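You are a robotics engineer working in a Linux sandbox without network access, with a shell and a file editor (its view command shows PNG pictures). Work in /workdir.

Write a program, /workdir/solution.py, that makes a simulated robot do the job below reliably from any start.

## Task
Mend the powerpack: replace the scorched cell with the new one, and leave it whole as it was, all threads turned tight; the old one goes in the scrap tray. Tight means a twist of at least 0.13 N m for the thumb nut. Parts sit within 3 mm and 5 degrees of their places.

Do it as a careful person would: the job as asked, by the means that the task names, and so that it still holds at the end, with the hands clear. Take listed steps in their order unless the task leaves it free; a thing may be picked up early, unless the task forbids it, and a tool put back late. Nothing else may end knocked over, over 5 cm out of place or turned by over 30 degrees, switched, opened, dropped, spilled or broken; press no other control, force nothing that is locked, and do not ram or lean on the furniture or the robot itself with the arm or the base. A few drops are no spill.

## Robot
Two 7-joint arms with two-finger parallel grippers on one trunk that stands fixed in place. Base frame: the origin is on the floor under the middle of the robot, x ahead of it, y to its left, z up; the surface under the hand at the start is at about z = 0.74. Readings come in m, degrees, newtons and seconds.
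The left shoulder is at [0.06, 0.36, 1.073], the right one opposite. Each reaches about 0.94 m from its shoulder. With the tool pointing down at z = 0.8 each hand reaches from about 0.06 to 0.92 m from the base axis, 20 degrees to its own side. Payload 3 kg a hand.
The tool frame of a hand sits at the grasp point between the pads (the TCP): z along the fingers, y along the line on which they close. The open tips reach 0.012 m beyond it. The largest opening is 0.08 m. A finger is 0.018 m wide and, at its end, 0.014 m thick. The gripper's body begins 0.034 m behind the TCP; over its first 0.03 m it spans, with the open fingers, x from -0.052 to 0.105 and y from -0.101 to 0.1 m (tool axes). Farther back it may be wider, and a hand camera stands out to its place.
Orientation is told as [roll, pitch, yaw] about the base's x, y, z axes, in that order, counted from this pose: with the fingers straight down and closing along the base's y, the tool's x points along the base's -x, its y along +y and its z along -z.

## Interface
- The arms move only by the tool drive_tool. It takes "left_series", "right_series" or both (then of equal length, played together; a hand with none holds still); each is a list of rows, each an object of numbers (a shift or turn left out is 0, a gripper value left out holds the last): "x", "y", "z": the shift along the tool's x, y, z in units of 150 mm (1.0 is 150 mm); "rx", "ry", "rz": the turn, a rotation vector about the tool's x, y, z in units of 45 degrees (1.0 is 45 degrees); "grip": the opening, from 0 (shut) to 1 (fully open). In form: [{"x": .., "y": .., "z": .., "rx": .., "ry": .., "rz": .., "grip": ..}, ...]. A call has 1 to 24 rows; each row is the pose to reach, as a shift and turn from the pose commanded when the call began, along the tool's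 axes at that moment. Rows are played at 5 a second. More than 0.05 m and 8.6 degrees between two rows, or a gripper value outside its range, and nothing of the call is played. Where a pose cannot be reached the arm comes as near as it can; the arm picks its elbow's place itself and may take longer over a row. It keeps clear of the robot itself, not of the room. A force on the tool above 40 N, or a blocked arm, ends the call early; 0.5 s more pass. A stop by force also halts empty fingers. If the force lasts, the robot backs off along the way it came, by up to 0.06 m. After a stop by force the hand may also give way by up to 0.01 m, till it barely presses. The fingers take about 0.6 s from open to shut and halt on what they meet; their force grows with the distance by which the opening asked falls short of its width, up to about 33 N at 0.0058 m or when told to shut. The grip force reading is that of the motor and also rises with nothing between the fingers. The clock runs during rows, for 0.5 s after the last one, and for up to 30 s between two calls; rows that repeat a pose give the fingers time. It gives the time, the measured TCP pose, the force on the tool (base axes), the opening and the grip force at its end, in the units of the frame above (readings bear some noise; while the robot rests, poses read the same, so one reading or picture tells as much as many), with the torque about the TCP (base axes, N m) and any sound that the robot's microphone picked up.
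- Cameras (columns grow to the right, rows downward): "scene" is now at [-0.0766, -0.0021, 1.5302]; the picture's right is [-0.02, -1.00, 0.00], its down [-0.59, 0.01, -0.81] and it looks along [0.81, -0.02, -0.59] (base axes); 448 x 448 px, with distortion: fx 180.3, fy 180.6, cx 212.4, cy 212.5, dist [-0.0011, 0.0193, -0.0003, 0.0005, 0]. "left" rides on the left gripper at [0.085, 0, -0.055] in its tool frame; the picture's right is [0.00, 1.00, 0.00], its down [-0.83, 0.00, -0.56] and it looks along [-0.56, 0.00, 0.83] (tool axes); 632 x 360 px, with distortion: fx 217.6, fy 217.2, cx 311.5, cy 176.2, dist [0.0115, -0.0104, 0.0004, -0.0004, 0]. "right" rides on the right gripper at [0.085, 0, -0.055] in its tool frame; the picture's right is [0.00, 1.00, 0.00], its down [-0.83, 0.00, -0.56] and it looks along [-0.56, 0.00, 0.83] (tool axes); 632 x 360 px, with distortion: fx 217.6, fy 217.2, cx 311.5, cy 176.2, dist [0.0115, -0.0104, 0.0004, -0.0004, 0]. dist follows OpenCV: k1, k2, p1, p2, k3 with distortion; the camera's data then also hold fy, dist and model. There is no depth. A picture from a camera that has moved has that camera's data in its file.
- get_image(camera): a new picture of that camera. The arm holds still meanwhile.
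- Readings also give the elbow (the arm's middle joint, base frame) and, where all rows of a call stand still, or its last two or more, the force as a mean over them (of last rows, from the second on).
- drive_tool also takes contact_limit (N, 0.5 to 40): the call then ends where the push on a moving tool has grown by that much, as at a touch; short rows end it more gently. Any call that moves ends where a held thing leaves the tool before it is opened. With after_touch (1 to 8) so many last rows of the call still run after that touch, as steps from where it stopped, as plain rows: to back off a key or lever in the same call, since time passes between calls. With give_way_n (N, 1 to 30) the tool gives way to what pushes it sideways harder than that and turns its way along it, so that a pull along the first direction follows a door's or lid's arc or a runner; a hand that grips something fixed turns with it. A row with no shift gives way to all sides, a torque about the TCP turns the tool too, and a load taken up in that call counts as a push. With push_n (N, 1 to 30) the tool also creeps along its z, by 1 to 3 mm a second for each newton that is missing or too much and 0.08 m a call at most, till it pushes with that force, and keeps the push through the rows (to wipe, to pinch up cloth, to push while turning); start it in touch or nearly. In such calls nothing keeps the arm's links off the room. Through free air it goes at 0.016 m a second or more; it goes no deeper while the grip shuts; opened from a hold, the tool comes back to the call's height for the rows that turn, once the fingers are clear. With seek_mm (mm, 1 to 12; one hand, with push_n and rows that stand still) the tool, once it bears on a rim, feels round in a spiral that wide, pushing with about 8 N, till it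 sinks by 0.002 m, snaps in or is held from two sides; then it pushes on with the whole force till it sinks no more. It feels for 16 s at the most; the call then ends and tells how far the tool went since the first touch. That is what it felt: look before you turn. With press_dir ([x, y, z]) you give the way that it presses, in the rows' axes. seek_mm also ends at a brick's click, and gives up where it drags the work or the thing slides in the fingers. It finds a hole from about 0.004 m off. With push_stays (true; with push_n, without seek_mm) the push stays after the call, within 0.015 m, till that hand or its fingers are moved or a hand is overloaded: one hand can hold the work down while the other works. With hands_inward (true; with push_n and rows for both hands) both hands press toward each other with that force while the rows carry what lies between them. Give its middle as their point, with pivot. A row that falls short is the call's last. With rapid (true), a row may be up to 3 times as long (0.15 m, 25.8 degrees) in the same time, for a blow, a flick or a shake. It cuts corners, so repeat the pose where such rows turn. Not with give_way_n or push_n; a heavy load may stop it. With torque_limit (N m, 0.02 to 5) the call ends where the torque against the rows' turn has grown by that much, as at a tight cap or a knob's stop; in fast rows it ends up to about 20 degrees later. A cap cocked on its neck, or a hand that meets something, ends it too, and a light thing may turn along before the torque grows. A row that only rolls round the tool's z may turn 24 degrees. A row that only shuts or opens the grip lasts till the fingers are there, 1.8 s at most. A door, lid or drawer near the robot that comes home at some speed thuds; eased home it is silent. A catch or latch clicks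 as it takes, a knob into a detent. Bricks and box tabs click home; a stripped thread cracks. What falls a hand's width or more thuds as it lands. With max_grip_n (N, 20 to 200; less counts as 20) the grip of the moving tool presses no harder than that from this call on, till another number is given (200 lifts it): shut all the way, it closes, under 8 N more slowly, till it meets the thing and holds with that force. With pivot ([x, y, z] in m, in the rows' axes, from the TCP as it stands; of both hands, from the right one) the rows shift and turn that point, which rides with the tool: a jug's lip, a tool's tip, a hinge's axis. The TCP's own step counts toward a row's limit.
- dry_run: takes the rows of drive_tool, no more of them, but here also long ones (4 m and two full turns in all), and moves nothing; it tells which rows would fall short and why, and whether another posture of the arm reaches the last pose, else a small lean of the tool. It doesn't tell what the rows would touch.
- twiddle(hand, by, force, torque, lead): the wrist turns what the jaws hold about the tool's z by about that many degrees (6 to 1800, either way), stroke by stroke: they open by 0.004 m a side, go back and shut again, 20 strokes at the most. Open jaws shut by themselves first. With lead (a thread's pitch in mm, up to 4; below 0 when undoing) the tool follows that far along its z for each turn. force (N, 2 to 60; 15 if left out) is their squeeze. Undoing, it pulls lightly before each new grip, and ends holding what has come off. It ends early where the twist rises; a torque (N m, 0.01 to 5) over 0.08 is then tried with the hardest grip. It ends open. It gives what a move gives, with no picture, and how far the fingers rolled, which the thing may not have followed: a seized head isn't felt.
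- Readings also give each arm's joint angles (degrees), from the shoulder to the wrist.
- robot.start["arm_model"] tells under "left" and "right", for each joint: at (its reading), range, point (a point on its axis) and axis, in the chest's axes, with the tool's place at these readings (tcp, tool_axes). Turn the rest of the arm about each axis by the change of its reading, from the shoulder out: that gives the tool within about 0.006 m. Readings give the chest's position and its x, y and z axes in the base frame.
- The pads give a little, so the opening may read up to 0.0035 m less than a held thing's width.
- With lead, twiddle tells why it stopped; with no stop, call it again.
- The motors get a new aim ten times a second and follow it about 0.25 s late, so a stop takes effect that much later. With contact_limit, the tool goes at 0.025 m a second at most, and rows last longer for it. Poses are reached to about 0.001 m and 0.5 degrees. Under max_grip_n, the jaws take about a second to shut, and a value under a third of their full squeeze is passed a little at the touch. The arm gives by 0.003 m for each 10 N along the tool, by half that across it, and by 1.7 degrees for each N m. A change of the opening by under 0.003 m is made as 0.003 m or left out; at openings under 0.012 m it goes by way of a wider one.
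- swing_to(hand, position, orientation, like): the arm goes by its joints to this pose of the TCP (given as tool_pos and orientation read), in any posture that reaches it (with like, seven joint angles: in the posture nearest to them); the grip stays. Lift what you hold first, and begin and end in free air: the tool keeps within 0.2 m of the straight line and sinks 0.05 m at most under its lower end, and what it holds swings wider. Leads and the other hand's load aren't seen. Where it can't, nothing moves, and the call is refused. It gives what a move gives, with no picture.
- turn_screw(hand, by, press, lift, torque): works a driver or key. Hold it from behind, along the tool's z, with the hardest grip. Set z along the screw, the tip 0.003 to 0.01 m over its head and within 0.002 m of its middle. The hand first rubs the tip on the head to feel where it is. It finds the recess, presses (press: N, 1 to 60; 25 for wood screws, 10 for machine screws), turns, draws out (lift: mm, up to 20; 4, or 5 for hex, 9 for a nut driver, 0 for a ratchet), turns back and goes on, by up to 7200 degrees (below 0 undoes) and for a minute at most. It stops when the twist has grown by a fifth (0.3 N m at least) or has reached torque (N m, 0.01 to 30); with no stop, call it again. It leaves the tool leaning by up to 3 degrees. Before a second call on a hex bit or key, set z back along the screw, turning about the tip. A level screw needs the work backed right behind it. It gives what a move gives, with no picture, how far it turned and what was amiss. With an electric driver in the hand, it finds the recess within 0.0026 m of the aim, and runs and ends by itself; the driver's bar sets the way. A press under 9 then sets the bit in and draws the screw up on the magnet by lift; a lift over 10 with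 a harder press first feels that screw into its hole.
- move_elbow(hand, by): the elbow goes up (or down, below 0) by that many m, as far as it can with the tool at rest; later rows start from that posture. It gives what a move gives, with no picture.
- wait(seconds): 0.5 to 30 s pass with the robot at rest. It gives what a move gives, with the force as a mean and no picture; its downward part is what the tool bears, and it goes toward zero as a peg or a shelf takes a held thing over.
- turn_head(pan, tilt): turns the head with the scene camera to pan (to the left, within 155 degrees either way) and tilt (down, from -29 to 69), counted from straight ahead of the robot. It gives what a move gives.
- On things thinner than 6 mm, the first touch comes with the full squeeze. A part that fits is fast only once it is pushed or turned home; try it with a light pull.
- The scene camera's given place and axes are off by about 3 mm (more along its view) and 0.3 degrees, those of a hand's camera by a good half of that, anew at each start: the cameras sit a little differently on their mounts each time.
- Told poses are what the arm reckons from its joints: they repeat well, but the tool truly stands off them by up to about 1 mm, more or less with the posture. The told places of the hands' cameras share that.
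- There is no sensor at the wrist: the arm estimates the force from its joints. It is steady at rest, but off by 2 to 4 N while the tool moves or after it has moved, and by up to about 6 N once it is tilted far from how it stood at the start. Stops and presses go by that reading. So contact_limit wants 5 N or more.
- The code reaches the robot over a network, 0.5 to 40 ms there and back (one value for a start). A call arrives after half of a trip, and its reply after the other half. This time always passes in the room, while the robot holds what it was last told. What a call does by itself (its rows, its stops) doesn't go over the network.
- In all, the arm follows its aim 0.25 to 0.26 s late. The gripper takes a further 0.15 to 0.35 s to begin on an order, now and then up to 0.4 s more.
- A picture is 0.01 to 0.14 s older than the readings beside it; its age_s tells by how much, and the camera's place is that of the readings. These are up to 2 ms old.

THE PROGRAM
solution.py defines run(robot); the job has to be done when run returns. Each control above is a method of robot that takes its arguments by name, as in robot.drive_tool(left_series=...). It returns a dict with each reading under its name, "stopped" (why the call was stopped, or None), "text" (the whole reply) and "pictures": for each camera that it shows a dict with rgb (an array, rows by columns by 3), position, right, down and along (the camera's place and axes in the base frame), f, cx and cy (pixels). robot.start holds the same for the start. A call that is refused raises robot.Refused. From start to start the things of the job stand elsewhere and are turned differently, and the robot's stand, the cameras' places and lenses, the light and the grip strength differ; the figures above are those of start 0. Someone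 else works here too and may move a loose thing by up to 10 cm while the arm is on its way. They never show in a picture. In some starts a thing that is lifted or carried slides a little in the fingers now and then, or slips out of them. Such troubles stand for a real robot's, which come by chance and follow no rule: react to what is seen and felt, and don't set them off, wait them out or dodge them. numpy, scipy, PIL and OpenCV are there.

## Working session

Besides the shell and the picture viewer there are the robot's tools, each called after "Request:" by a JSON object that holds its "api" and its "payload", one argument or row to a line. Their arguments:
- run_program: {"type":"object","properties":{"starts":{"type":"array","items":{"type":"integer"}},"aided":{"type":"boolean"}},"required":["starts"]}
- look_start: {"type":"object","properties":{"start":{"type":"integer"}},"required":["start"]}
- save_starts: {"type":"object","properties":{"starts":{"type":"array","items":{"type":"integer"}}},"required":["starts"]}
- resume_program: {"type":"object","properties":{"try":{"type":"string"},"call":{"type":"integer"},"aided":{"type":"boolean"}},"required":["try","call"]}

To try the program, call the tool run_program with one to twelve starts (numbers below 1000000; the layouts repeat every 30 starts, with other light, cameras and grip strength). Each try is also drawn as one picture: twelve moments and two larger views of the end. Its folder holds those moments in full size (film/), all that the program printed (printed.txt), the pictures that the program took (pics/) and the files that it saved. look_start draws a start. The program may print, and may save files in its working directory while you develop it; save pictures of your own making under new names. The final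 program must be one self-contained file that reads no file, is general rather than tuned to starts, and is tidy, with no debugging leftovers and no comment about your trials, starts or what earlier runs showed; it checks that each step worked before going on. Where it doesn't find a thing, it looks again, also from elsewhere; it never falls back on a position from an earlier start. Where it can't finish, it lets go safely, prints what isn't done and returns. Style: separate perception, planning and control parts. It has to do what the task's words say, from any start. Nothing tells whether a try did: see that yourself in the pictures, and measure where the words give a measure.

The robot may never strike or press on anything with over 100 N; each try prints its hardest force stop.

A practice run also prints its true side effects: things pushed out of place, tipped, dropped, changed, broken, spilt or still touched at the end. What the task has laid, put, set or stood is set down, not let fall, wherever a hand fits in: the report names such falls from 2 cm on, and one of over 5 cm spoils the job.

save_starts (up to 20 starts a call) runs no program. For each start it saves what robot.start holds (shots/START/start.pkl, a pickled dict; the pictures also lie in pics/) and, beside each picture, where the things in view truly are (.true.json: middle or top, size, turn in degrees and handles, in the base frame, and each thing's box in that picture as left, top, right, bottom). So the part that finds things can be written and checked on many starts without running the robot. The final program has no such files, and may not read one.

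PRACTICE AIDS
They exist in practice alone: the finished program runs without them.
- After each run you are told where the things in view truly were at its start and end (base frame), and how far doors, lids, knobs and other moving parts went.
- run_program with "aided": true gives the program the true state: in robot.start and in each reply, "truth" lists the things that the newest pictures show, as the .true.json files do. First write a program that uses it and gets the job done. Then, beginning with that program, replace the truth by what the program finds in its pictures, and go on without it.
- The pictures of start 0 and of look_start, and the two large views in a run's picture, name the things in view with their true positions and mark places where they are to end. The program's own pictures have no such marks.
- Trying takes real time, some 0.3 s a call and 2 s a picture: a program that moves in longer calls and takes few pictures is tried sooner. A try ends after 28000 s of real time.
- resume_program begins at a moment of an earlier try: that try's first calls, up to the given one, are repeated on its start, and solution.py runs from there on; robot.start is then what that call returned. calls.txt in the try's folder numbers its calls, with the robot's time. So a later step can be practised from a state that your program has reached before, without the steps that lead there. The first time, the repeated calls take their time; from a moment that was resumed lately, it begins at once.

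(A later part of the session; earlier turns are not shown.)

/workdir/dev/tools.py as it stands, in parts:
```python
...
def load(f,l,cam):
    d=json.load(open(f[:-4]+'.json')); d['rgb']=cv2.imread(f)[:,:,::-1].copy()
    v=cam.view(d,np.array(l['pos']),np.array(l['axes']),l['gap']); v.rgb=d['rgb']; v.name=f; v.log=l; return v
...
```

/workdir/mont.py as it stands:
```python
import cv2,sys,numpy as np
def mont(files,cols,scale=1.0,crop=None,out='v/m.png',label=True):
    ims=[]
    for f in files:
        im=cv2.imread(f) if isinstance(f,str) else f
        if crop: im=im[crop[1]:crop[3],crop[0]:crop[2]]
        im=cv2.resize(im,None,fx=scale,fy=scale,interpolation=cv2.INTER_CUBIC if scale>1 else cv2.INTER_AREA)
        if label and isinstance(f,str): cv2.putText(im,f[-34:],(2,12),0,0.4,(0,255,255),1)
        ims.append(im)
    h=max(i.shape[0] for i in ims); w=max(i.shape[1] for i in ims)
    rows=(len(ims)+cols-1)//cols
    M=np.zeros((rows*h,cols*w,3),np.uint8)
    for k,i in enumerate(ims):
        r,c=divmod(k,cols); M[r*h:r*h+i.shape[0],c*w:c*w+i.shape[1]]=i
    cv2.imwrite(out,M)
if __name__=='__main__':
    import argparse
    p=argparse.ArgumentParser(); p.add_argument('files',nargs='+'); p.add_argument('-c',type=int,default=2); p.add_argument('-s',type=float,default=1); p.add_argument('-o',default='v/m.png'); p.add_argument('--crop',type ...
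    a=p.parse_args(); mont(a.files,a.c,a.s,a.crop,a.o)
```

```bash
cd /workdir && cat src/50_job.py; cat dev/hook.py; cat dev/tools.py
```

```text
# ========================================================================= the job


class Unfinished(Exception):
    """The job cannot go on."""


class Job:
    TRIES = 4
    SURE = 0.4
    TIGHTENING = 0.2
    FEELING = np.concatenate([np.zeros((1, 3)), ring(0.0013, 0.0, count=6), ring(0.0026, 0.0, count=8)])

    def __init__(self, robot):
        self.right, self.left = Hand(robot, "right"), Hand(robot, "left")
        self.hand = self.right
        self.pack, self.tray, self.cover = Pack("powerpack"), Tray("scrap tray"), Cover("lid")
        self.new, self.old = Cell("new cell"), Cell("scorched cell", scorched=True)
        self.nuts = {end: Nut("thumb nut") for end in ENDS}
        self.table = Table([self.pack, self.tray, self.cover, self.new, self.old, *self.nuts.values()])
        self.cover_seat = self.socket = None

    # ---- the steps in their order

    def steps(self):
        """(what is to be done, how it is done, how it shows to be done)"""
        pack = self.pack
        return [
            ("find the powerpack, the new cell and the tray", self.survey, lambda: len(pack.nuts) == 2),
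            *[("take a thumb nut off", partial(self.remove_nut, end), lambda end=end: end not in pack.nuts) for end in ENDS],
            ("take the lid and the frame off", self.remove_cover, lambda: not pack.covered),
            ("put the scorched cell in the tray", self.scrap_old, self.old_in_tray),
            ("put the new cell in", self.insert_new, lambda: pack.cells.get(self.socket) is False),
            ("put the frame and the lid back", self.replace_cover, lambda: pack.covered),
            *[("screw a thumb nut on", partial(self.replace_nut, end), lambda end=end: pack.nuts.get(end, 1) < 0.003) for end in ENDS],
            *[("tighten a thumb nut", partial(self.tighten_nut, end), lambda end=end: pack.nuts.get(end, 1) < 0.0015) for end in ENDS * 2],
        ]

    def run(self):
        steps = self.steps()
        while steps and self.insist(*steps[0]):
            steps.pop(0)
        self.let_go()
        for hand in (self.left, self.right):
            hand.travel(RESTS[hand.side])
        return list(dict.fromkeys(what for what, _, _ in steps))

    def insist(self, what, step, done):
        for _ in range(self.TRIES):
            try:
                step()
                self.inspect()
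                if done():
                    return True
                raise Mishap("the picture does not show it done")
            except Mishap as mishap:
                print(f"While trying to {what}: {mishap}.")
                self.let_go()
                self.inspect()
        return False

    def survey(self):
        self.left.travel(RESTS["left"])
        views = [self.look_from(viewpoint) for viewpoint in VIEWPOINTS[:4]]
        for thing in (self.pack, self.tray, self.new):
            sureness, thing.pose = max((detect(view, thing, self.table.places(view, thing)) for view in views), key=lambda sight: sight[0])
            if sureness < self.SURE:
                thing.pose = None
                self.search(thing)
        self.pack.pose[5] = nearest_turn(self.pack.pose[5], 90, 180)
        self.calibrate()

    def calibrate(self):
        """Finds how the camera sits on the hand, from views of the pack from three sides."""
        self.inspect()
        views = [self.look_from(compose(self.pack.pose, pose)) for pose in (
            at(0.0, -0.045, 0.16, yaw=-90), at(0.01, 0.0, 0.185), at(0.0, 0.045, 0.16, yaw=90), at(0.0, 0.02, 0.23, yaw=90))]
        fit = Fit(views, self.pack.shape, self.pack.pose, mount_free=(0.002,) * 3 + (0.2,) * 3)
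        if fit.support < 0.6:
            raise Mishap("the views of the pack do not agree")
        self.pack.pose = fit.pose
        self.hand.mount += fit.mount_change
        self.cover_seat = relative(fit.pose, lettered_way(views[0], compose(fit.pose, at(z=COVER_SEAT))))

    def remove_nut(self, end):
        if end not in self.pack.nuts:
            return
        nut = self.nuts[end]
        self.turn_nut(end, self.pack.nuts[end], THREAD_LENGTH + 0.0014)
        self.hand.take(nut, compose(self.pack.pose, at(end * STUD_X, 0.0, NUT_SEAT + THREAD_LENGTH)))
        self.lift(0.012)
        self.park(nut)

    def remove_cover(self):
        if not self.pack.covered:
            return
        pose = compose(self.pack.pose, self.cover_seat)
        self.grasp(self.cover, pose, hand_over(self.cover, pose, self.pack.pose[5]))
        self.lift(0.04)
        self.park(self.cover)

    def scrap_old(self):
        scorched = [socket for socket, scorched in self.pack.cells.items() if scorched]
        if len(scorched) == 1:
            self.socket = scorched[0]
            pose = compose(self.pack.pose, at(SOCKET_X[self.socket], 0.0, SOCKET_FLOOR))
            self.grasp(self.old, pose, hand_over(self.old, pose, self.pack.pose[5]))
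            self.lift(0.03)
        elif self.old.pose is not None and not scorched:
            self.pick(self.old)
        else:
            raise Mishap("the scorched cell cannot be told from the others")
        self.close_in(self.tray, lambda: at(*self.tray.pose[:2], 0.94, yaw=self.hand.aim[5]))
        floor = self.tray.pose + at(z=TRAY_FLOOR)
        hand_poses = [hand_over(self.old, floor, yaw) for yaw in yaws_near(self.hand.aim[5])]
        yaw = self.table.freest(hand_poses, self.old.width + FINGER_ROOM, (self.tray,))[5]
        self.set_down(at(*floor[:3], yaw=yaw))

    def old_in_tray(self):
        if any(self.pack.cells.values()):
            return False
        self.close_in(self.old, lambda: at(*self.old.pose[:2], 0.91, yaw=90))
        middle = to_own(self.tray.pose, to_base(self.old.pose, [0.0, 0.0, CELL_TOP / 2]))
        return abs(middle[0]) < 0.045 and abs(middle[1]) < 0.033

    def insert_new(self):
        if self.socket in self.pack.cells:
            return
        self.pick(self.new)
        self.seat(at(SOCKET_X[self.socket], 0.0, SOCKET_FLOOR), HOLDER_TOP - SOCKET_FLOOR, 0.05)
        self.pack.cells = {**self.pack.cells, self.socket: False}

    def replace_cover(self):
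        if self.pack.covered:
            return
        self.pick(self.cover)
        self.seat(self.cover_seat, STUD_TOP - COVER_SEAT, 0.14)

    def replace_nut(self, end):
        rise = self.pack.nuts.get(end)
        if rise is None:
            self.pick(self.nuts[end])
            self.seat(at(end * STUD_X, 0.0, NUT_SEAT + THREAD_LENGTH, yaw=90), STUD_TOP - NUT_SEAT - THREAD_LENGTH, 0.0)
            rise = THREAD_LENGTH
        self.turn_nut(end, min(rise, THREAD_LENGTH), 0.0007)

    def tighten_nut(self, end):
        seat = compose(self.pack.pose, at(end * STUD_X, 0.0, NUT_SEAT + np.clip(self.pack.nuts[end], 0.0, 0.001)))
        self.reach(hand_over(Nut, seat, 150), Nut.width + 0.01)
        for _ in range(4):
            if self.hand.tighten(360, self.TIGHTENING):
                return
        raise Mishap("the nut does not get tight")

    # ---- looking

    def look(self):
        view = self.hand.look()
        if self.hand.held:
            view = view.without(to_base(self.hand.pose, to_base(self.hand.hold, self.hand.held.hull)))
        self.table.note(view)
        return view

    def look_from(self, pose):
        self.hand.travel(pose, None if self.hand.held or self.hand.gap > 0.075 else Hand.FULL_OPENING)
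        return self.look()

    def sight(self, thing, view):
        """Takes the thing's pose from the view, if that shows it where it was or near by."""
        sureness, pose = recognise(view, thing, thing.pose)
        if sureness < self.SURE:
            sureness, pose = detect(view, thing, self.table.places(view, thing, thing.pose))
        if sureness >= self.SURE:
            self.update(thing, pose)
        return sureness >= self.SURE

    @staticmethod
    def update(thing, pose):
        if thing.period and thing.pose is not None:
            pose[5] = nearest_turn(pose[5], thing.pose[5], thing.period)
        thing.pose = pose

    def search(self, thing):
        """Looks for the thing from one viewpoint after the other, the nearest to its last place first."""
        viewpoints = VIEWPOINTS
        if thing.pose is not None:
            viewpoints = sorted(VIEWPOINTS, key=lambda pose: apart(to_base(pose, [0.03, 0.0, 0.0]), thing.pose))
        for viewpoint in viewpoints:
            view = self.look_from(viewpoint)
            sureness, pose = detect(view, thing, self.table.places(view, thing))
            if sureness >= self.SURE:
                return self.update(thing, pose)
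        raise Unfinished(f"the {thing.name} is not to be seen")

    def close_in(self, thing, viewpoint):
        """Looks at the thing from the viewpoint for its pose, till it is seen where it was expected."""
        for _ in range(5):
            expected, view = thing.pose, self.look_from(viewpoint())
            if not self.sight(thing, view):
                self.search(thing)
            elif apart(thing.pose, expected) < 0.012 and thing.pose[4] == expected[4]:
                return view
        raise Mishap(f"the {thing.name} is not seen in one place")

    def inspect(self):
        """Looks where the pack is and what is on it."""
        for _ in range(3):
            seen = read_pack(self.look_from(compose(self.pack.pose, at(0.0, -0.01, 0.18, yaw=-90))), self.pack)
            if seen is None:
                self.search(self.pack)
                continue
            moved = apart(seen.pose, self.pack.pose)
            vars(self.pack).update(vars(seen))
            if moved < 0.012:
                return
        raise Mishap("the powerpack is not seen in one place")

    def check_hold(self):
        """Looks how the held thing sits in the fingers; gives the view."""
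        hand, view = self.hand, self.hand.look()
        fit = read_hold(view, hand.held, hand.hold)
        if not hand.holds():
            raise Mishap(f"the {hand.held.name} has left the fingers")
        if fit.support > self.SURE:
            hand.hold = fit.pose

    # ---- handling

    def reach(self, hand_pose, opening):
        """Brings the open fingers down to this pose."""
        self.hand.travel(hand_pose + at(z=0.035), opening)
        self.hand.settle(hand_pose + at(z=0.02))
        if self.hand.lower(hand_pose[2], 0.004) > 0.002:
            raise Mishap("the fingers met something on the way down")

    def grasp(self, thing, pose, hand_pose):
        self.reach(hand_pose, thing.width + FINGER_ROOM)
        self.hand.take(thing, pose)
        thing.pose = None

    def lift(self, height):
        self.hand.move(self.hand.aim + at(z=height), step=0.006)

    def grip_on(self, thing):
        """The hand's pose for picking the thing up from the table."""
        if thing.period:
            yaws = [yaw for yaw in nearest_turn(thing.pose[5], 90, 180) + np.array([0, -180, 180]) if YAW_RANGE[0] <= yaw <= YAW_RANGE[1]]
        else:
            yaws = yaws_near(90)
        return self.table.freest([hand_over(thing, thing.pose, yaw) for yaw in yaws], thing.width + 2 * FINGER_ROOM, (thing,))

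    def pick(self, thing):
        if not reaches(self.hand.side, thing.pose) and self.hand is self.right:
            self.hand_across(thing)
        view = self.close_in(thing, lambda: self.grip_on(thing) + at(z=0.07))
        if thing is self.cover:
            thing.pose = lettered_way(view, thing.pose)
        hand_pose = self.grip_on(thing) if thing.period else hand_over(thing, thing.pose, self.hand.aim[5])
        self.grasp(thing, thing.pose, hand_pose)
        self.lift(0.012)

    def hand_across(self, thing):
        """The left arm brings the thing to where the right one reaches it."""
        self.right.travel(RESTS["right"])
        self.hand = self.left
        self.pick(thing)
        self.park(thing)
        self.left.travel(RESTS["left"])
        self.hand = self.right

    def park(self, thing):
        if thing.period:
            yaws = [self.hand.aim[5] + self.hand.hold[5]]
        else:
            yaws = yaws_near(90)[:13:4]
        pose = self.table.parking(thing, self.pack.pose + at(x=-0.14), yaws, {"right", self.hand.side})
        if pose is None:
            raise Unfinished(f"there is no free place for the {thing.name}")
        self.set_down(pose)

    def set_down(self, pose):
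        hand, thing = self.hand, self.hand.held
        hand.travel(hand.placing(pose) + at(z=0.03))
        self.check_hold()
        hand_pose = hand.placing(pose)
        hand.travel(hand_pose + at(z=0.008))
        if hand.lower(hand_pose[2] - 0.0015) > 0.006:
            raise Mishap(f"something is in the way of the {thing.name}")
        hand.release()
        thing.pose = pose
        self.lift(0.03)

    def seat(self, place, depth, aside):
        """Puts the held thing into its place on the pack, which it enters `depth` above its seat."""
        hand, thing = self.hand, self.hand.held
        above = at(z=STUD_TOP + 0.025 - place[2])
        hand.travel(hand.placing(compose(self.pack.pose, place)) + above)
        self.check_hold()
        for offset in self.FEELING:
            hand_pose = hand.placing(compose(self.pack.pose, place + at(*offset)))
            hand.settle(hand_pose + at(z=depth + 0.004))
            if hand.lower(hand_pose[2] - 0.002) < 0.002 + min(depth / 2, 0.004):
                hand.release()
                return
            hand.move(at(*hand.aim[:2], hand_pose[2] + depth + 0.004, *hand.aim[3:]), step=0.006)
        raise Mishap(f"the {thing.name} does not go into its place")

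    def turn_nut(self, end, rise, goal):
        """Turns the nut by half turns till it should stand at the goal's height above its seat."""
        hand, way = self.hand, np.sign(goal - rise)
        seat = compose(self.pack.pose, at(end * STUD_X, 0.0, NUT_SEAT))
        opening = Nut.width + 0.01

        def grip_at(height):
            return hand_over(Nut, seat + at(z=np.clip(height, 0.0, THREAD_LENGTH)), 90 - 90 * way)

        if apart(hand.aim, seat) > 0.003 or abs(hand.aim[5] - grip_at(rise)[5]) > 8:
            self.reach(grip_at(rise), opening)
        for height in np.arange(rise, goal, way * THREAD_PITCH / 2):
            hand.move(grip_at(height + way * THREAD_PITCH / 4), opening)
            hand.roll(180 * way, 0.0)
            if abs(hand.gap - Nut.width) > 0.003:
                raise Mishap("the fingers do not hold the thumb nut")
            hand.roll(-180 * way, opening)

    def let_go(self):
        """Sets down what the hand still holds and leaves it open and clear."""
        hand, thing = self.hand, self.hand.held
        if thing:
            hand.set_opening(0.0)
            if hand.holds():
                self.park(thing)
            else:
                thing.pose = at(*hand.pose[:2], TABLE, yaw=hand.pose[5] + hand.hold[5])
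                hand.release()
        elif hand.gap < 0.03:
            hand.set_opening(0.032)
        hand.rise()
        if hand is self.left:
            hand.travel(RESTS["left"])
            self.hand = self.right


def run(robot):
    job = Job(robot)
    undone = job.run()
    print("Not done: " + "; ".join(undone) + "." if undone else "The powerpack is mended.")


# ---- development hooks
import json as _json, sys as _sys
_LOG=[]; _T=[0.0]; _OUT=open('trace.txt','w')
def say(*a):
    print('%6.1f'%_T[0],*a,file=_OUT,flush=True)
np.set_printoptions(suppress=True,linewidth=200,precision=2)
def _f(p): return 'None' if p is None else '[%.1f %.1f %.1f | %.1f %.1f %.1f]'%(p[0]*1e3,p[1]*1e3,p[2]*1e3,*p[3:])
class _Spy:
    def __init__(s,r): s.r=r; s.start=r.start; s.Refused=r.Refused; s.n=0; s.truth=None
    def __getattr__(s,name):
        def call(**k):
            s.n+=1
            rep=getattr(s.r,name)(**k)
            if 't' in rep: _T[0]=rep['t']
            if rep.get('stopped'): say('  #%d STOP'%s.n,name,rep['stopped'][:150],rep.get('right_tool_pos'),rep.get('right_force'))
            if name=='twiddle': say('  #%d twiddle'%s.n,rep.get('fingers rolled'),rep['right_tool_pos'],rep['right_orientation'])
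            extra=[l for l in rep.get('text','').split('\n') if any(w in l for w in ('sound','heard','thud','click','crack','short'))]
            if extra: say('  #%d'%s.n,extra)
            if name=='get_image':
                t=rep.get('truth'); s.truth=(t['things'] if isinstance(t,dict) else t) or []
            return rep
        return call
_look=Hand.look
def _look2(self):
    v=_look(self); r=self.robot
    _LOG.append(dict(n=r.n,side=self.side,pose=self.pose.tolist(),mount=self.mount.tolist(),gap=self.gap,truth=r.truth,t=_T[0],held=self.held and self.held.name,hold=None if self.hold is None else self.hold.tolist(),by=[_sys._getframe(k).f_code.co_name for k in (1,2,3,4,5)]))
    _json.dump(_LOG,open('log.json','w')); _look2.spy=r
    return v
Hand.look=_look2
_NAMES={'powerpack':('powerpack base','contact lid'),'lid':('contact lid',),'thumb nut':('thumb nut',),'new cell':('new cell',),'scorched cell':('scorched cell',),'scrap tray':('scrap tray',)}
def _true(name,pose):
    c=[x for x in (_look2.spy.truth or []) if x['name'] in _NAMES[name][:1] and 'centre' in x]
    if not c or pose is None: return ''
    x=min(c,key=lambda x:np.hypot(x['centre'][0]-pose[0],x['centre'][1]-pose[1])); return 'true %s yaw %s tilt %s'%(x['centre'],x['yaw'],x.get('tilt'))
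def _wrap(cls,name,after=None):
    f=getattr(cls,name)
    def g(self,*a,**k):
        if after is None: say('#%d'%self.hand.robot.n,name,*[getattr(x,'name',None) or (_f(x) if isinstance(x,np.ndarray) else x if not callable(x) else '') for x in a])
        r=f(self,*a,**k)
        if after: after(self,r,*a)
        return r
    setattr(cls,name,g)
for _n in ('insist','search','pick','park','set_down','seat','turn_nut','let_go','hand_across','stand_up','grasp'):
    if hasattr(Job,_n): _wrap(Job,_n)
_wrap(Job,'inspect',lambda s,r:say('  #%d pack'%s.hand.robot.n,_f(s.pack.pose),s.pack.covered,s.pack.cells,{k:round(float(v)*1e3,1) for k,v in s.pack.nuts.items()},_true('powerpack',s.pack.pose)))
_wrap(Job,'sight',lambda s,r,t,v:say('  #%d sight'%s.hand.robot.n,t.name,r,_f(t.pose),_true(t.name,t.pose)))
_wrap(Job,'calibrate',lambda s,r:say('  mount',_f(s.hand.mount),'seat',_f(s.cover_seat)))
_wrap(Hand,'lower',lambda s,r,*a:say('  #%d lower left %.1f'%(s.robot.n,r*1e3),_f(s.pose)))
_wrap(Hand,'take',lambda s,r,*a:say('  #%d take'%s.robot.n,s.gap,_f(s.hold)))
_rh=read_hold
def read_hold(view,thing,hold):
    f=_rh(view,thing,hold); w=compose(view.frame,f.pose); c=to_base(w,[0,0,{'lid':0.0165,'thumb nut':0.0065}.get(thing.name,0.033)])
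    say('  #%d hold'%_look2.spy.n,_f(f.pose),'%.2f'%f.support,'centre',(c*1e3).round(1),_true(thing.name,w)); return f
_run=run
def run(robot):
    try: _run(_Spy(robot))
    finally: say('end')
import json,glob,os,sys
import numpy as np, cv2
np.set_printoptions(suppress=True,linewidth=200,precision=2)
src=''.join(open(f).read() for f in sorted(glob.glob('/workdir/src/*.py')))
exec(compile(src,'src','exec'),globals())
def load(f,l,cam):
    d=json.load(open(f[:-4]+'.json')); d['rgb']=cv2.imread(f)[:,:,::-1].copy()
    v=cam.view(d,np.array(l['pos']),np.array(l['axes']),l['gap']); v.rgb=d['rgb']; v.name=f; v.log=l; return v
def loadrun(run):
    log=json.load(open(run+'/log.json')); fs=sorted(glob.glob(run+'/pics/*_right.png'))[1:]; cam=Camera(); V={}; T={}
    for f,l in zip(fs,log):
        V[l['tag']]=load(f,l,cam)
        for x in l['truth']: T[x['name']]=x
    return V,T,cam.mount
def draw(e,s=3,pad=25,crop=True):
    im=cv2.resize(e.view.rgb[:,:,::-1],None,fx=s,fy=s,interpolation=cv2.INTER_CUBIC)
    q=lambda p:tuple(np.int32(np.round(((p+0.5)*s-0.5)*16)).tolist())
    for p,n,o,st in zip(e.pixels,e.normal,e.offset,e.strength):
        cv2.circle(im,q(p),16,(0,255,0) if st>0.3 and abs(o)<1.2 else (0,0,255),-1,cv2.LINE_AA,4)
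        if st>0.3: cv2.line(im,q(p),q(p+n*o*4),(0,255,255),1,cv2.LINE_AA,4)
    if crop and len(e.pixels):
        l,t=np.maximum(0,(e.pixels.min(0)-pad)*s).astype(int); r,b=((e.pixels.max(0)+pad)*s).astype(int); im=im[t:b,l:r]
    return im
sys.path.insert(0,'/workdir')
from mont import mont
```

```bash
cd /workdir && ls runs/020_start3 runs/020_start1 && cat runs/020_start3/trace.txt | cut -c1-230 && cat mont.py
```

```text
runs/020_start1:
calls.txt
film
film.png
log.json
pics
printed.txt
solution.py
trace.txt

runs/020_start3:
calls.txt
film
film.png
log.json
pics
printed.txt
solution.py
trace.txt
   0.0 #0 insist find the powerpack, the new cell and the tray  
  18.8   #14 pack [512.7 55.6 740.0 | 0.0 0.0 90.0] True {0: False, 1: False, 2: False, 3: False} {-1: -0.3, 1: -0.3} true [0.513, 0.055, 0.79] yaw -90.0 tilt 0
  32.0   mount [0.2 0.3 -0.4 | -0.2 -0.1 0.1] seat [0.0 0.0 66.0 | 0.0 -0.0 -0.0]
  39.7   #30 pack [512.1 55.8 740.0 | 0.0 0.0 90.2] True {0: False, 1: False, 2: False, 3: False} {-1: -0.1, 1: 0.1} true [0.513, 0.055, 0.79] yaw -90.0 tilt 0
  39.7 #30 insist take a thumb nut off  
  39.7 #30 turn_nut -1 -0.0001361636063057503 0.0064
  46.9   #36 lower left 1.2 [512.4 -7.5 844.7 | 0.0 -0.2 0.2]
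 164.2   #88 take 0.0201 [-0.0 0.0 -14.0 | 0.0 -0.1 0.0]
 165.5 #89 park thumb nut
 165.5 #89 set_down [368.0 56.0 740.0 | 0.0 0.0 90.0]
 171.4   #93 hold [-0.3 0.1 -13.8 | -0.0 -4.9 0.0] 0.83 centre [368.   55.  776.3] true [0.369, 0.054, 0.776] yaw 178.0 tilt 0
 174.0   #95 STOP drive_tool stopped in row 5 (right hand): the force on the tool changed by as much as was asked; the commanded pose now lies on the row's line, as far along as t [0.3686, 0.0575, 0.7548] [0.4, 0.3, 2.0]
 174.0   #95 lower left 2.6 [368.6 57.5 754.8 | -0.1 5.0 90.1]
 183.0   #101 pack [500.7 55.3 740.0 | 0.0 0.0 99.8] True {0: False, 1: False, 2: False, 3: False} {1: 0.4} true [0.501, 0.055, 0.79] yaw -80.0 tilt 0
 183.0 #101 insist take a thumb nut off  
 183.0 #101 turn_nut 1 0.00040696965313768985 0.0064
 190.4   #107 lower left 0.6 [489.9 117.2 844.5 | 0.1 -0.3 0.0]
 294.5   #153 take 0.0197 [-0.0 0.0 -13.1 | 0.0 0.1 0.0]
 295.9 #154 park thumb nut
 295.9 #154 set_down [336.0 104.0 740.0 | 0.0 0.0 90.0]
 301.7   #158 hold [0.1 0.0 -12.1 | -0.0 -4.3 0.0] 0.84 centre [336.1 103.7 777.1] true [0.337, 0.104, 0.776] yaw -168.0 tilt 1
 304.4   #160 STOP drive_tool stopped in row 5 (right hand): the force on the tool changed by as much as was asked; the commanded pose now lies on the row's line, as far along as t [0.336, 0.1044, 0.7537] [0.4, 1.1, 2.3]
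 305.6   #161 STOP drive_tool stopped in row 3 (right hand): the force on the tool changed by as much as was asked; the commanded pose now lies on the row's line, as far along as t [0.336, 0.1044, 0.7537] [0.6, 0.8, 2.4]
 305.6   #161 lower left 3.1 [336.0 104.4 753.7 | 0.0 4.4 90.1]
 314.1   #167 pack [505.8 56.7 740.0 | 0.0 0.0 105.3] True {0: False, 1: False, 2: False, 3: False} {} true [0.507, 0.056, 0.79] yaw -75.0 tilt 0
 314.1 #167 insist take the lid and the frame off  
 314.1 #167 grasp lid [505.8 56.7 806.0 | 0.0 -0.0 105.3] [505.8 56.7 828.5 | 0.0 0.0 105.3]
 323.5   #173 lower left 0.0 [505.6 56.4 828.5 | 0.0 0.0 105.3]
 325.2   #174 take 0.0435 [0.2 -0.4 -22.3 | 0.0 -0.1 -0.0]
 327.3 #175 park lid
 327.3 #175 set_down [392.0 164.0 740.0 | 0.0 0.0 105.3]
 332.0   #179 hold [-0.0 0.2 -22.5 | -0.2 -0.1 -0.2] 0.89 centre [391.7 163.5 786.6] true [0.392, 0.163, 0.786] yaw -75.0 tilt 0
 334.8   #181 lower left 0.2 [391.8 164.2 761.2 | 0.4 -0.1 105.3]
 343.8 #187 search powerpack
 400.2 end
import cv2,sys,numpy as np
def mont(files,cols,scale=1.0,crop=None,out='v/m.png',label=True):
    ims=[]
    for f in files:
        im=cv2.imread(f) if isinstance(f,str) else f
        if crop: im=im[crop[1]:crop[3],crop[0]:crop[2]]
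        im=cv2.resize(im,None,fx=scale,fy=scale,interpolation=cv2.INTER_CUBIC if scale>1 else cv2.INTER_AREA)
        if label and isinstance(f,str): cv2.putText(im,f[-34:],(2,12),0,0.4,(0,255,255),1)
        ims.append(im)
    h=max(i.shape[0] for i in ims); w=max(i.shape[1] for i in ims)
    rows=(len(ims)+cols-1)//cols
    M=np.zeros((rows*h,cols*w,3),np.uint8)
    for k,i in enumerate(ims):
        r,c=divmod(k,cols); M[r*h:r*h+i.shape[0],c*w:c*w+i.shape[1]]=i
    cv2.imwrite(out,M)
if __name__=='__main__':
    import argparse
    p=argparse.ArgumentParser(); p.add_argument('files',nargs='+'); p.add_argument('-c',type=int,default=2); p.add_argument('-s',type=float,default=1); p.add_argument('-o',default='v/m.png'); p.add_argument('--crop',type=int,nargs=4)
    a=p.parse_args(); mont(a.files,a.c,a.s,a.crop,a.o)
```

```bash
cd /workdir && ls runs/020_start3/pics | tr '\n' ' ' | sed 's/[0-9]*_[a-z]*.json//g'; echo; ls runs/020_start1/pics | tr '\n' ' ' | sed 's/[0-9]*_[a-z]*.json//g'; python3 -c "
import json
l=json.load(open('runs/020_start3/log.json'))
for x in l[8]['truth']: print(x)
"
```

```text
 000_left.png  000_right.png  000_scene.png  006_right.png  008_right.png  010_right.png  013_right.png  017_right.png  020_right.png  024_right.png  027_right.png  031_right.png  036_right.png  117_right.png  126_right.png  191_right.png  201_right.png  214_right.png  223_right.png  227_right.png  231_right.png  234_right.png  237_right.png  239_right.png  242_right.png  244_right.png  246_right.png  248_right.png  250_right.png  254_right.png 
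 000_left.png  000_right.png  000_scene.png  006_right.png  008_right.png  011_right.png  013_right.png  017_right.png  020_right.png  024_right.png  027_right.png  031_right.png  036_right.png  104_right.png  114_right.png  179_right.png  189_right.png  193_right.png  196_right.png  200_right.png  213_right.png  221_right.png  231_right.png  233_right.png  242_right.png  245_right.png  248_right.png  251_right.png  255_right.png  266_right.png  281_right.png  284_right.png  295_right.png  390_right.png  400_right.png  403_right.png  415_right.png  506_right.png  515_right.png  518_right.png  522_right.png  534_right.png  626_right.png  635_right.png  638_right.png  648_right.png  735_right.png  746_right.png {'name': 'cell frame', 'centre': [0.513, 0.055, 0.81], 'size': [0.146, 0.034, 0.009], 'yaw': -90.0, 'tilt': 0, 'foot_top_z': [0.806, 0.815]}
{'name': 'contact lid', 'centre': [0.513, 0.055, 0.822], 'size': [0.156, 0.044, 0.015], 'yaw': -90.0, 'tilt': 0, 'foot_top_z': [0.815, 0.83]}
{'name': 'new cell', 'centre': [0.463, 0.266, 0.773], 'size': [0.018, 0.018, 0.066], 'yaw': 59.0, 'tilt': 0, 'foot_top_z': [0.74, 0.806]}
{'name': 'thumb nut', 'centre': [0.513, 0.118, 0.836], 'size': [0.021, 0.021, 0.013], 'yaw': -90.0, 'tilt': 0, 'foot_top_z': [0.83, 0.843]}
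{'name': 'thumb nut', 'centre': [0.513, -0.008, 0.836], 'size': [0.021, 0.021, 0.013], 'yaw': -90.0, 'tilt': 0, 'foot_top_z': [0.83, 0.843]}
{'name': 'scrap tray', 'top': [0.468, -0.091, 0.744], 'size': [0.068, 0.092], 'yaw': 11.0}
{'name': 'powerpack base', 'centre': [0.513, 0.055, 0.79], 'size': [0.156, 0.056, 0.099], 'yaw': -90.0, 'tilt': 0, 'foot_top_z': [0.74, 0.839]}
{'name': 'scrap tray', 'centre': [0.468, -0.091, 0.752], 'size': [0.075, 0.1, 0.025], 'yaw': 11.0, 'tilt': 0, 'foot_top_z': [0.74, 0.765]}
{'name': 'cell stand', 'centre': [0.513, 0.205, 0.751], 'size': [0.05, 0.05, 0.022], 'yaw': -90.0, 'tilt': 0, 'foot_top_z': [0.74, 0.762]}
{'name': 'swab tube', 'centre': [0.42, -0.194, 0.785], 'size': [0.026, 0.026, 0.082], 'yaw': -90.0, 'tilt': 0, 'foot_top_z': [0.744, 0.826]}
{'name': 'orange keycap', 'centre': [0.543, 0.292, 0.745], 'size': [0.018, 0.018, 0.011], 'yaw': -90.0, 'tilt': 0, 'foot_top_z': [0.74, 0.751]}
{'name': 'powerpack leaflet', 'centre': [0.808, 0.091, 0.873], 'size': [0.42, 0.193, 0.265], 'yaw': -91.0, 'tilt': 0, 'foot_top_z': [0.74, 1.005]}
{'name': 'grey keycap', 'centre': [0.596, 0.292, 0.745], 'size': [0.018, 0.018, 0.011], 'yaw': -97.0, 'tilt': 0, 'foot_top_z': [0.74, 0.751]}
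{'name': 'red lens brush', 'centre': [0.33, -0.212, 0.788], 'size': [0.02, 0.02, 0.089], 'yaw': -90.0, 'tilt': 0, 'foot_top_z': [0.744, 0.833]}
{'name': 'grey keycap', 'centre': [0.543, 0.34, 0.745], 'size': [0.018, 0.018, 0.011], 'yaw': -90.0, 'tilt': 0, 'foot_top_z': [0.74, 0.751]}
{'name': 'lens fluid bottle', 'centre': [0.43, -0.247, 0.774], 'size': [0.016, 0.016, 0.061], 'yaw': -90.0, 'tilt': 0, 'foot_top_z': [0.744, 0.805]}
```

```bash
cd /workdir && python3 mont.py runs/020_start3/pics/{201,214,223}_right.png runs/020_start1/pics/{189,200,213,221,281,295}_right.png -c 3 -s 1 -o v/a.png; cat runs/020_start1/trace.txt | cut -c1-200 | grep -v STOP
```

```text
   0.0 #0 insist find the powerpack, the new cell and the tray  
  18.8   #14 pack [562.1 -44.5 740.0 | 0.0 0.0 89.7] True {0: False, 1: False, 2: False, 3: False} {-1: 1.1, 1: 0.6} true [0.563, -0.045, 0.79] yaw -90.0 tilt 0
  31.9   mount [-0.1 0.7 1.1 | -0.1 0.0 0.1] seat [0.0 0.0 66.0 | 0.0 -0.0 -0.0]
  39.5   #30 pack [563.4 -44.9 740.0 | 0.0 0.0 89.9] True {0: False, 1: False, 2: False, 3: False} {-1: 0.8, 1: 0.4} true [0.563, -0.045, 0.79] yaw -90.0 tilt 0
  39.5 #30 insist take a thumb nut off  
  39.5 #30 turn_nut -1 0.0008361881681595573 0.0064
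  45.0   #34 lower left 0.1 [563.1 -108.2 844.4 | 0.0 0.1 0.1]
 141.5   #77 take 0.0201 [0.1 0.0 -13.9 | 0.0 0.1 0.0]
 142.8 #78 park thumb nut
 142.8 #78 set_down [424.0 -44.0 740.0 | 0.0 0.0 90.0]
 148.6   #82 hold [-1.2 -0.2 -13.0 | 0.1 -5.0 0.0] 0.84 centre [424.  -46.2 776.4] true [0.424, -0.047, 0.775] yaw 3.0 tilt 0
 152.5   #85 lower left 3.2 [424.0 -42.5 754.5 | -0.5 5.0 90.1]
 161.4   #91 pack [556.9 -45.3 740.0 | 0.0 0.0 93.6] True {0: False, 1: False, 2: False, 3: False} {1: 0.5} true [0.557, -0.045, 0.79] yaw -86.0 tilt 0
 161.4 #91 insist take a thumb nut off  
 161.4 #91 turn_nut 1 0.0004667896247686487 0.0064
 167.4   #95 lower left 0.0 [553.2 17.4 844.0 | -0.1 -0.1 -0.3]
 271.2   #141 take 0.0195 [-0.4 0.0 -14.1 | 0.0 -0.3 0.0]
 272.5 #142 park thumb nut
 272.5 #142 set_down [368.0 -52.0 740.0 | 0.0 0.0 150.0]
 279.9   #146 hold [0.8 -0.1 -12.4 | 0.0 -4.0 0.0] 0.85 centre [367.4 -50.9 778.2] true [0.367, -0.051, 0.776] yaw -105.0 tilt 0
 283.5   #149 lower left 3.9 [368.2 -52.1 754.8 | -0.1 3.9 150.2]
 293.8 #155 search powerpack
 312.2   #165 pack [563.9 -23.8 740.0 | 0.0 0.0 102.9] True {0: False, 1: False, 2: False, 3: False} {} true [0.568, -0.044, 0.79] yaw -77.0 tilt 0
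 312.2 #165 insist take the lid and the frame off  
 312.2 #165 grasp lid [563.9 -23.8 806.0 | 0.0 -0.0 102.9] [563.9 -23.8 828.5 | 0.0 0.0 102.9]
 321.7   #171 lower left 0.6 [563.6 -24.6 829.1 | 0.0 0.0 103.0]
 323.4   #172 take 0.0434 [0.7 -0.4 -22.8 | 0.0 -0.0 -0.1]
 325.5 #173 park lid
 325.5 #173 set_down [384.0 136.0 740.0 | 0.0 0.0 102.9]
 330.8   #177 hold [-4.1 -1.0 -24.8 | 0.1 2.9 -1.0] 0.49 centre [385.6 131.9 784.1] true [0.388, 0.115, 0.786] yaw -77.0 tilt 0
 333.6   #179 lower left 2.3 [382.2 138.8 765.8 | 0.0 -1.8 103.4]
 342.7   #185 pack [562.5 -22.6 740.0 | 0.0 0.0 103.0] False {0: True, 1: False, 2: False} {} true [0.568, -0.044, 0.79] yaw -77.0 tilt 0
 342.7 #185 insist put the scorched cell in the tray  
 342.7 #185 grasp scorched cell [570.1 -55.6 748.0 | 0.0 -0.0 103.0] [570.1 -55.6 811.0 | 0.0 0.0 103.0]
 350.2   #189 lower left 0.0 [570.4 -55.0 811.0 | 0.0 0.0 103.0]
 351.6   #190 take 0.017 [-0.4 0.0 -63.0 | 0.0 -0.0 0.0]
 357.1   #194 sight scrap tray True [585.0 -192.0 740.0 | 0.0 0.0 0.1] true [0.585, -0.195, 0.752] yaw -90.0 tilt 0
 357.1 #194 set_down [585.0 -192.0 744.0 | 0.0 0.0 105.0]
 359.0   #196 hold [1.0 -0.3 -61.7 | 0.0 -1.7 0.0] 0.69 centre [ 584.7 -191.   808.3] true [0.585, -0.191, 0.807] yaw -76.0 tilt 0
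 361.6   #198 lower left 2.9 [585.1 -191.8 807.1 | -0.1 1.3 104.9]
 370.3   #204 pack [562.6 -22.1 740.0 | 0.0 0.0 102.9] False {1: False, 2: False} {} true [0.568, -0.044, 0.79] yaw -77.0 tilt 0
 374.4   #207 sight scorched cell True [585.4 -192.8 744.0 | 0.0 0.0 105.0] true [0.585, -0.193, 0.777] yaw -76.0 tilt 0
 374.4 #207 insist put the new cell in  
 374.4 #207 pick new cell
 378.0   #210 sight new cell False [444.9 101.8 740.0 | 0.0 0.0 0.0] true [0.443, 0.103, 0.773] yaw 100.0 tilt 0
 378.0 #210 search new cell
 388.7   #216 sight new cell True [443.4 103.5 740.0 | 0.0 0.0 0.0] true [0.443, 0.103, 0.773] yaw 100.0 tilt 0
 388.7 #216 grasp new cell [443.4 103.5 740.0 | 0.0 0.0 0.0] [443.4 103.5 803.0 | 0.0 0.0 90.1]
 395.0   #221 lower left 0.1 [443.5 102.7 803.1 | -0.1 0.0 89.7]
 396.1   #222 take 0.017 [0.8 0.0 -63.2 | 0.0 0.1 0.0]
 397.4 #223 seat [-33.8 0.0 8.0 | 0.0 0.0 0.0] 0.022 0.05
 402.7   #227 hold [3.6 0.2 -65.7 | 0.1 1.5 0.0] 0.87 centre [569.4 -51.7 894.2] true [0.57, -0.056, 0.897] yaw 113.0 tilt 1
 407.5   #231 lower left 27.8 [572.3 -60.2 839.4 | 0.1 -1.5 103.0]
 415.1   #236 lower left 2.9 [571.0 -58.5 814.5 | -0.4 -1.5 103.0]
 421.9   #241 pack [562.8 -22.4 740.0 | 0.0 0.0 102.9] False {0: False, 1: False, 2: False} {} true [0.568, -0.045, 0.79] yaw -77.0 tilt 0
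 421.9 #241 insist put the frame and the lid back  
 421.9 #241 pick lid
 426.6   #244 sight lid True [384.2 131.9 740.0 | 0.0 0.0 103.4] true [0.387, 0.119, 0.756] yaw -77.0 tilt 0
 426.6 #244 grasp lid [384.2 131.9 740.0 | 0.0 -0.0 -76.6] [384.2 131.9 762.5 | 0.0 0.0 103.4]
 431.7   #248 lower left 0.9 [384.3 131.1 763.4 | 0.0 0.1 103.2]
 433.4   #249 take 0.0434 [0.8 -0.1 -22.9 | -0.0 0.1 179.9]
 434.7 #250 seat [0.0 0.0 66.0 | 0.0 -0.0 -0.0] 0.033 0.14
 442.7   #254 hold [2.8 0.6 -24.4 | 0.2 -2.5 180.7] 0.51 centre [564.6 -24.5 878.8] true [0.56, -0.009, 0.88] yaw 103.0 tilt 0
 448.8   #259 lower left 28.3 [562.1 -19.0 856.6 | 0.2 -2.3 -77.8]
 454.7   #264 lower left 34.0 [561.5 -18.2 862.3 | 0.3 -2.2 -77.8]
 461.8   #270 lower left 28.5 [561.3 -19.0 856.8 | 0.2 -2.4 -77.8]
 468.2   #275 lower left 28.4 [560.6 -19.5 856.7 | 0.2 -2.3 -77.7]
 475.6   #281 lower left 28.4 [562.1 -19.9 856.7 | 0.1 -2.2 -77.9]
 482.0   #286 lower left 28.3 [562.9 -18.8 856.6 | 0.4 -2.3 -78.0]
 489.2   #292 lower left 28.5 [562.7 -17.8 856.8 | 0.2 -2.5 -77.8]
 495.8   #298 lower left 34.5 [561.3 -16.5 862.8 | 0.2 -2.5 -77.8]
 503.0   #304 lower left 28.4 [560.0 -18.6 856.7 | 0.3 -2.3 -77.9]
 510.4   #310 lower left 28.3 [559.2 -18.9 856.6 | 0.1 -2.1 -77.3]
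 516.9   #315 lower left 26.7 [560.4 -21.6 855.0 | 0.5 -2.4 -78.3]
 524.7   #321 lower left 26.6 [562.8 -21.1 854.9 | 0.1 -2.2 -77.6]
 532.4   #327 lower left 26.6 [564.1 -21.2 854.9 | 0.3 -2.2 -77.8]
 539.9   #333 lower left 28.4 [563.7 -17.6 856.7 | 0.3 -2.5 -77.8]
 546.5   #339 lower left 34.3 [563.3 -16.1 862.6 | 0.3 -2.3 -77.9]
 547.4 #340 let_go
 548.2 #341 park lid
 548.2 #341 set_down [468.0 20.0 740.0 | 0.0 0.0 102.8]
 552.4   #345 hold [3.0 -0.4 -24.6 | -0.1 -2.8 179.5] 0.53 centre [466.4  19.9 785.9] true [0.464, 0.036, 0.787] yaw 102.0 tilt 3
 555.2   #347 lower left 2.3 [467.6 24.5 765.2 | -0.2 -1.8 -76.8]
 564.9   #354 pack [559.7 -19.8 740.0 | 0.0 0.0 99.4] False {0: False, 1: False, 2: False} {} true [0.564, -0.042, 0.79] yaw -81.0 tilt 0
 564.9 #354 pick lid
 569.8   #357 sight lid True [466.8 26.2 740.0 | 0.0 0.0 103.1] true [0.465, 0.037, 0.756] yaw 103.0 tilt 0
 569.8 #357 grasp lid [466.8 26.2 740.0 | 0.0 -0.0 -76.9] [466.8 26.2 762.5 | 0.0 0.0 103.1]
 575.6   #362 lower left 0.5 [466.5 26.3 763.0 | -0.1 0.0 102.9]
 577.3   #363 take 0.0434 [-0.1 -0.5 -22.8 | 0.3 -0.1 179.7]
 578.6 #364 seat [0.0 0.0 66.0 | 0.0 -0.0 -0.0] 0.033 0.14
 587.6   #369 hold [3.6 -0.2 -22.6 | 0.4 -0.7 179.9] 0.61 centre [560.6 -22.8 880.6] true [0.562, -0.029, 0.88] yaw -81.0 tilt 0
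 594.2   #374 lower left 26.8 [559.3 -15.9 853.4 | 0.5 -0.2 -80.4]
 601.8   #380 lower left 26.8 [558.5 -14.0 853.4 | 0.4 -0.4 -80.4]
 609.6   #386 lower left 27.0 [558.5 -15.2 853.6 | 0.6 -0.9 -80.7]
 617.1   #392 lower left 27.0 [558.6 -16.8 853.6 | 0.4 -0.5 -80.5]
 623.7   #397 lower left 27.0 [559.4 -17.1 853.6 | 0.3 -0.5 -80.4]
 629.2   #401 lower left 27.4 [560.5 -15.6 854.0 | 0.6 -1.0 -80.8]
 634.8   #405 lower left 26.7 [560.9 -14.8 853.3 | 0.2 -0.4 -80.2]
 642.5   #411 lower left 27.1 [560.0 -13.1 853.7 | 0.5 -0.7 -80.6]
 649.9   #417 lower left 27.0 [557.5 -14.0 853.6 | 0.4 -0.7 -80.5]
 655.6   #421 lower left 26.9 [556.7 -16.8 853.5 | 0.5 -0.4 -80.5]
 663.3   #427 lower left 26.7 [557.9 -17.3 853.3 | 0.4 -0.3 -80.4]
 671.1   #433 lower left 27.0 [559.6 -18.3 853.6 | 0.2 -0.6 -80.6]
 678.5   #439 lower left 27.1 [562.0 -16.9 853.7 | 0.6 -0.7 -80.5]
 685.8   #445 lower left 26.9 [561.2 -14.4 853.5 | 0.5 -0.9 -80.4]
 692.6   #450 lower left 26.9 [560.8 -14.2 853.5 | 0.4 -0.5 -80.8]
 693.9 #451 let_go
 694.6 #452 park lid
 694.6 #452 set_down [408.0 64.0 740.0 | 0.0 0.0 99.1]
 699.3   #456 hold [1.2 -0.3 -22.4 | 0.4 -0.6 179.9] 0.55 centre [407.1  65.9 786.9] true [0.409, 0.057, 0.786] yaw -81.0 tilt 0
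 702.2   #458 lower left 1.8 [407.8 65.7 762.6 | 0.4 -0.3 -80.8]
 712.0   #465 pack [559.8 -19.6 740.0 | 0.0 0.0 99.3] False {0: False, 1: False, 2: False} {} true [0.564, -0.042, 0.79] yaw -81.0 tilt 0
 712.0 #465 pick lid
 716.8   #468 sight lid True [410.3 51.7 740.0 | 0.0 0.0 99.2] true [0.409, 0.056, 0.752] yaw -81.0 tilt 12
 720.1   #472 sight lid True [410.1 53.2 740.0 | 0.0 0.0 99.2] true [0.409, 0.056, 0.752] yaw -81.0 tilt 12
 720.1 #472 grasp lid [410.1 53.2 740.0 | 0.0 -0.0 -80.8] [410.1 53.2 762.5 | 0.0 0.0 99.2]
 726.5   #477 lower left -0.2 [410.2 53.3 762.3 | 0.0 0.1 99.0]
 728.4   #478 take 0.0446 [-0.0 0.0 -22.5 | 0.1 0.1 180.2]
 729.7 #479 seat [0.0 0.0 66.0 | 0.0 -0.0 -0.0] 0.033 0.14
 737.6   #483 hold [3.3 -0.6 -27.9 | -0.1 -0.3 180.5] 0.69 centre [560.  -22.8 875.7] true [0.561, -0.022, 0.876] yaw 100.0 tilt 12
 744.5   #488 lower left 22.0 [559.7 -15.9 853.9 | -0.3 0.1 -81.2]
 752.7   #494 lower left 22.0 [560.8 -14.1 853.9 | 0.0 -0.5 -81.2]
 760.8   #500 lower left 22.0 [558.9 -15.1 853.9 | 0.3 -0.1 -81.2]
 768.9   #506 lower left 21.7 [559.8 -16.3 853.6 | -0.3 0.0 -81.1]
 776.2   #511 lower left 21.3 [560.8 -17.0 853.2 | 0.2 -0.1 -81.1]
 782.4   #515 lower left 21.3 [561.9 -15.8 853.2 | 0.1 -0.4 -81.2]
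 790.7   #521 lower left 21.4 [561.8 -14.9 853.3 | -0.3 0.1 -81.1]
 798.7   #527 lower left 23.4 [560.3 -13.6 855.3 | 0.0 -0.4 -81.1]
 805.7   #532 lower left 23.3 [557.8 -14.2 855.2 | 0.1 -0.1 -81.0]
 811.7   #536 lower left 23.1 [557.8 -16.8 855.0 | -0.4 0.0 -81.5]
 819.9   #542 lower left 22.8 [559.0 -18.4 854.7 | 0.1 0.0 -80.9]
 827.9   #548 lower left 22.6 [560.8 -18.3 854.5 | 0.0 -0.1 -81.5]
 836.1   #554 lower left 22.4 [562.3 -17.2 854.3 | 0.0 -0.1 -81.0]
 844.2   #560 lower left 22.5 [562.4 -15.0 854.4 | -0.3 0.1 -81.3]
 852.4   #566 lower left 22.8 [562.5 -13.8 854.7 | 0.0 -0.1 -81.3]
 853.7 #567 let_go
 854.4 #568 park lid
 854.4 #568 set_down [408.0 64.0 740.0 | 0.0 0.0 99.2]
 859.1   #572 hold [0.6 -0.7 -28.5 | -0.1 -7.3 180.2] 0.72 centre [407.6  64.7 785.2] true [0.408, 0.065, 0.785] yaw 99.0 tilt 9
 861.8   #574 lower left -0.4 [407.9 67.8 766.3 | -0.1 -7.3 -81.1]
 872.1   #581 pack [559.6 -19.9 740.0 | 0.0 0.0 99.1] False {0: False, 1: False, 2: False} {} true [0.564, -0.042, 0.79] yaw -81.0 tilt 0
 872.1 #581 pick lid
 876.8   #584 sight lid True [409.9 64.4 740.0 | 0.0 0.0 98.9] true [0.408, 0.064, 0.747] yaw 99.0 tilt 0
 876.8 #584 grasp lid [409.9 64.4 740.0 | 0.0 -0.0 -81.1] [409.9 64.4 762.5 | 0.0 0.0 98.9]
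 880.9   #587 lower left 0.1 [410.1 64.6 762.6 | 0.3 -0.1 98.6]
 882.5   #588 take 0.0431 [-0.2 0.0 -22.4 | 0.3 -0.1 180.3]
 883.9 #589 seat [0.0 0.0 66.0 | 0.0 -0.0 -0.0] 0.033 0.14
 892.6   #594 hold [0.9 -1.3 -27.2 | -0.2 3.7 178.8] 0.59 centre [558.8 -19.8 875.5] true [0.56, -0.019, 0.871] yaw -81.0 tilt 0
 898.8   #599 lower left 27.4 [561.4 -20.3 858.6 | 0.0 4.0 -79.7]
 904.2   #603 lower left 27.5 [561.1 -19.4 858.7 | -0.3 3.7 -79.6]
 909.5   #607 lower left 27.2 [560.2 -20.5 858.4 | -0.2 3.7 -79.6]
 916.0   #612 lower left 26.3 [560.5 -21.1 857.5 | -0.2 4.0 -79.4]
 922.7   #617 lower left 26.1 [561.5 -21.4 857.3 | -0.1 3.7 -79.7]
 928.6   #621 lower left 25.1 [562.4 -21.2 856.3 | -0.2 4.0 -79.9]
 935.3   #626 lower left 25.1 [562.4 -19.0 856.3 | 0.1 3.8 -79.8]
 942.1   #631 lower left 24.9 [560.8 -17.8 856.1 | -0.5 3.9 -79.7]
 949.7   #637 lower left 25.2 [559.1 -19.1 856.4 | -0.1 3.5 -79.5]
 957.4   #643 lower left 24.6 [559.5 -20.8 855.8 | -0.2 3.6 -79.8]
 964.4   #648 lower left 23.5 [560.3 -23.2 854.7 | -0.2 4.1 -79.6]
 972.4   #654 lower left 23.2 [562.3 -22.7 854.4 | -0.4 4.2 -79.4]
 980.4   #660 lower left 23.4 [563.9 -22.4 854.6 | -0.1 3.6 -79.9]
 988.5   #666 lower left 23.4 [564.2 -20.3 854.6 | -0.2 4.2 -79.4]
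 996.4   #672 lower left 23.9 [562.5 -18.4 855.1 | 0.0 3.7 -79.8]
 997.7 #673 let_go
 998.5 #674 park lid
 998.5 #674 set_down [408.0 64.0 740.0 | 0.0 0.0 99.0]
1003.1   #678 hold [-1.9 -0.2 -30.2 | 0.0 -5.9 180.0] 1.00 centre [409.1  63.7 782.8] true [0.409, 0.064, 0.782] yaw -80.0 tilt 9
1009.8   #682 lower left -0.2 [407.4 65.0 768.6 | 0.3 -6.0 -81.2]
1019.4   #689 pack [559.8 -19.5 740.0 | 0.0 0.0 99.3] False {0: False, 1: False, 2: False} {} true [0.564, -0.042, 0.79] yaw -81.0 tilt 0
1019.4 #689 let_go
1025.7 end
```

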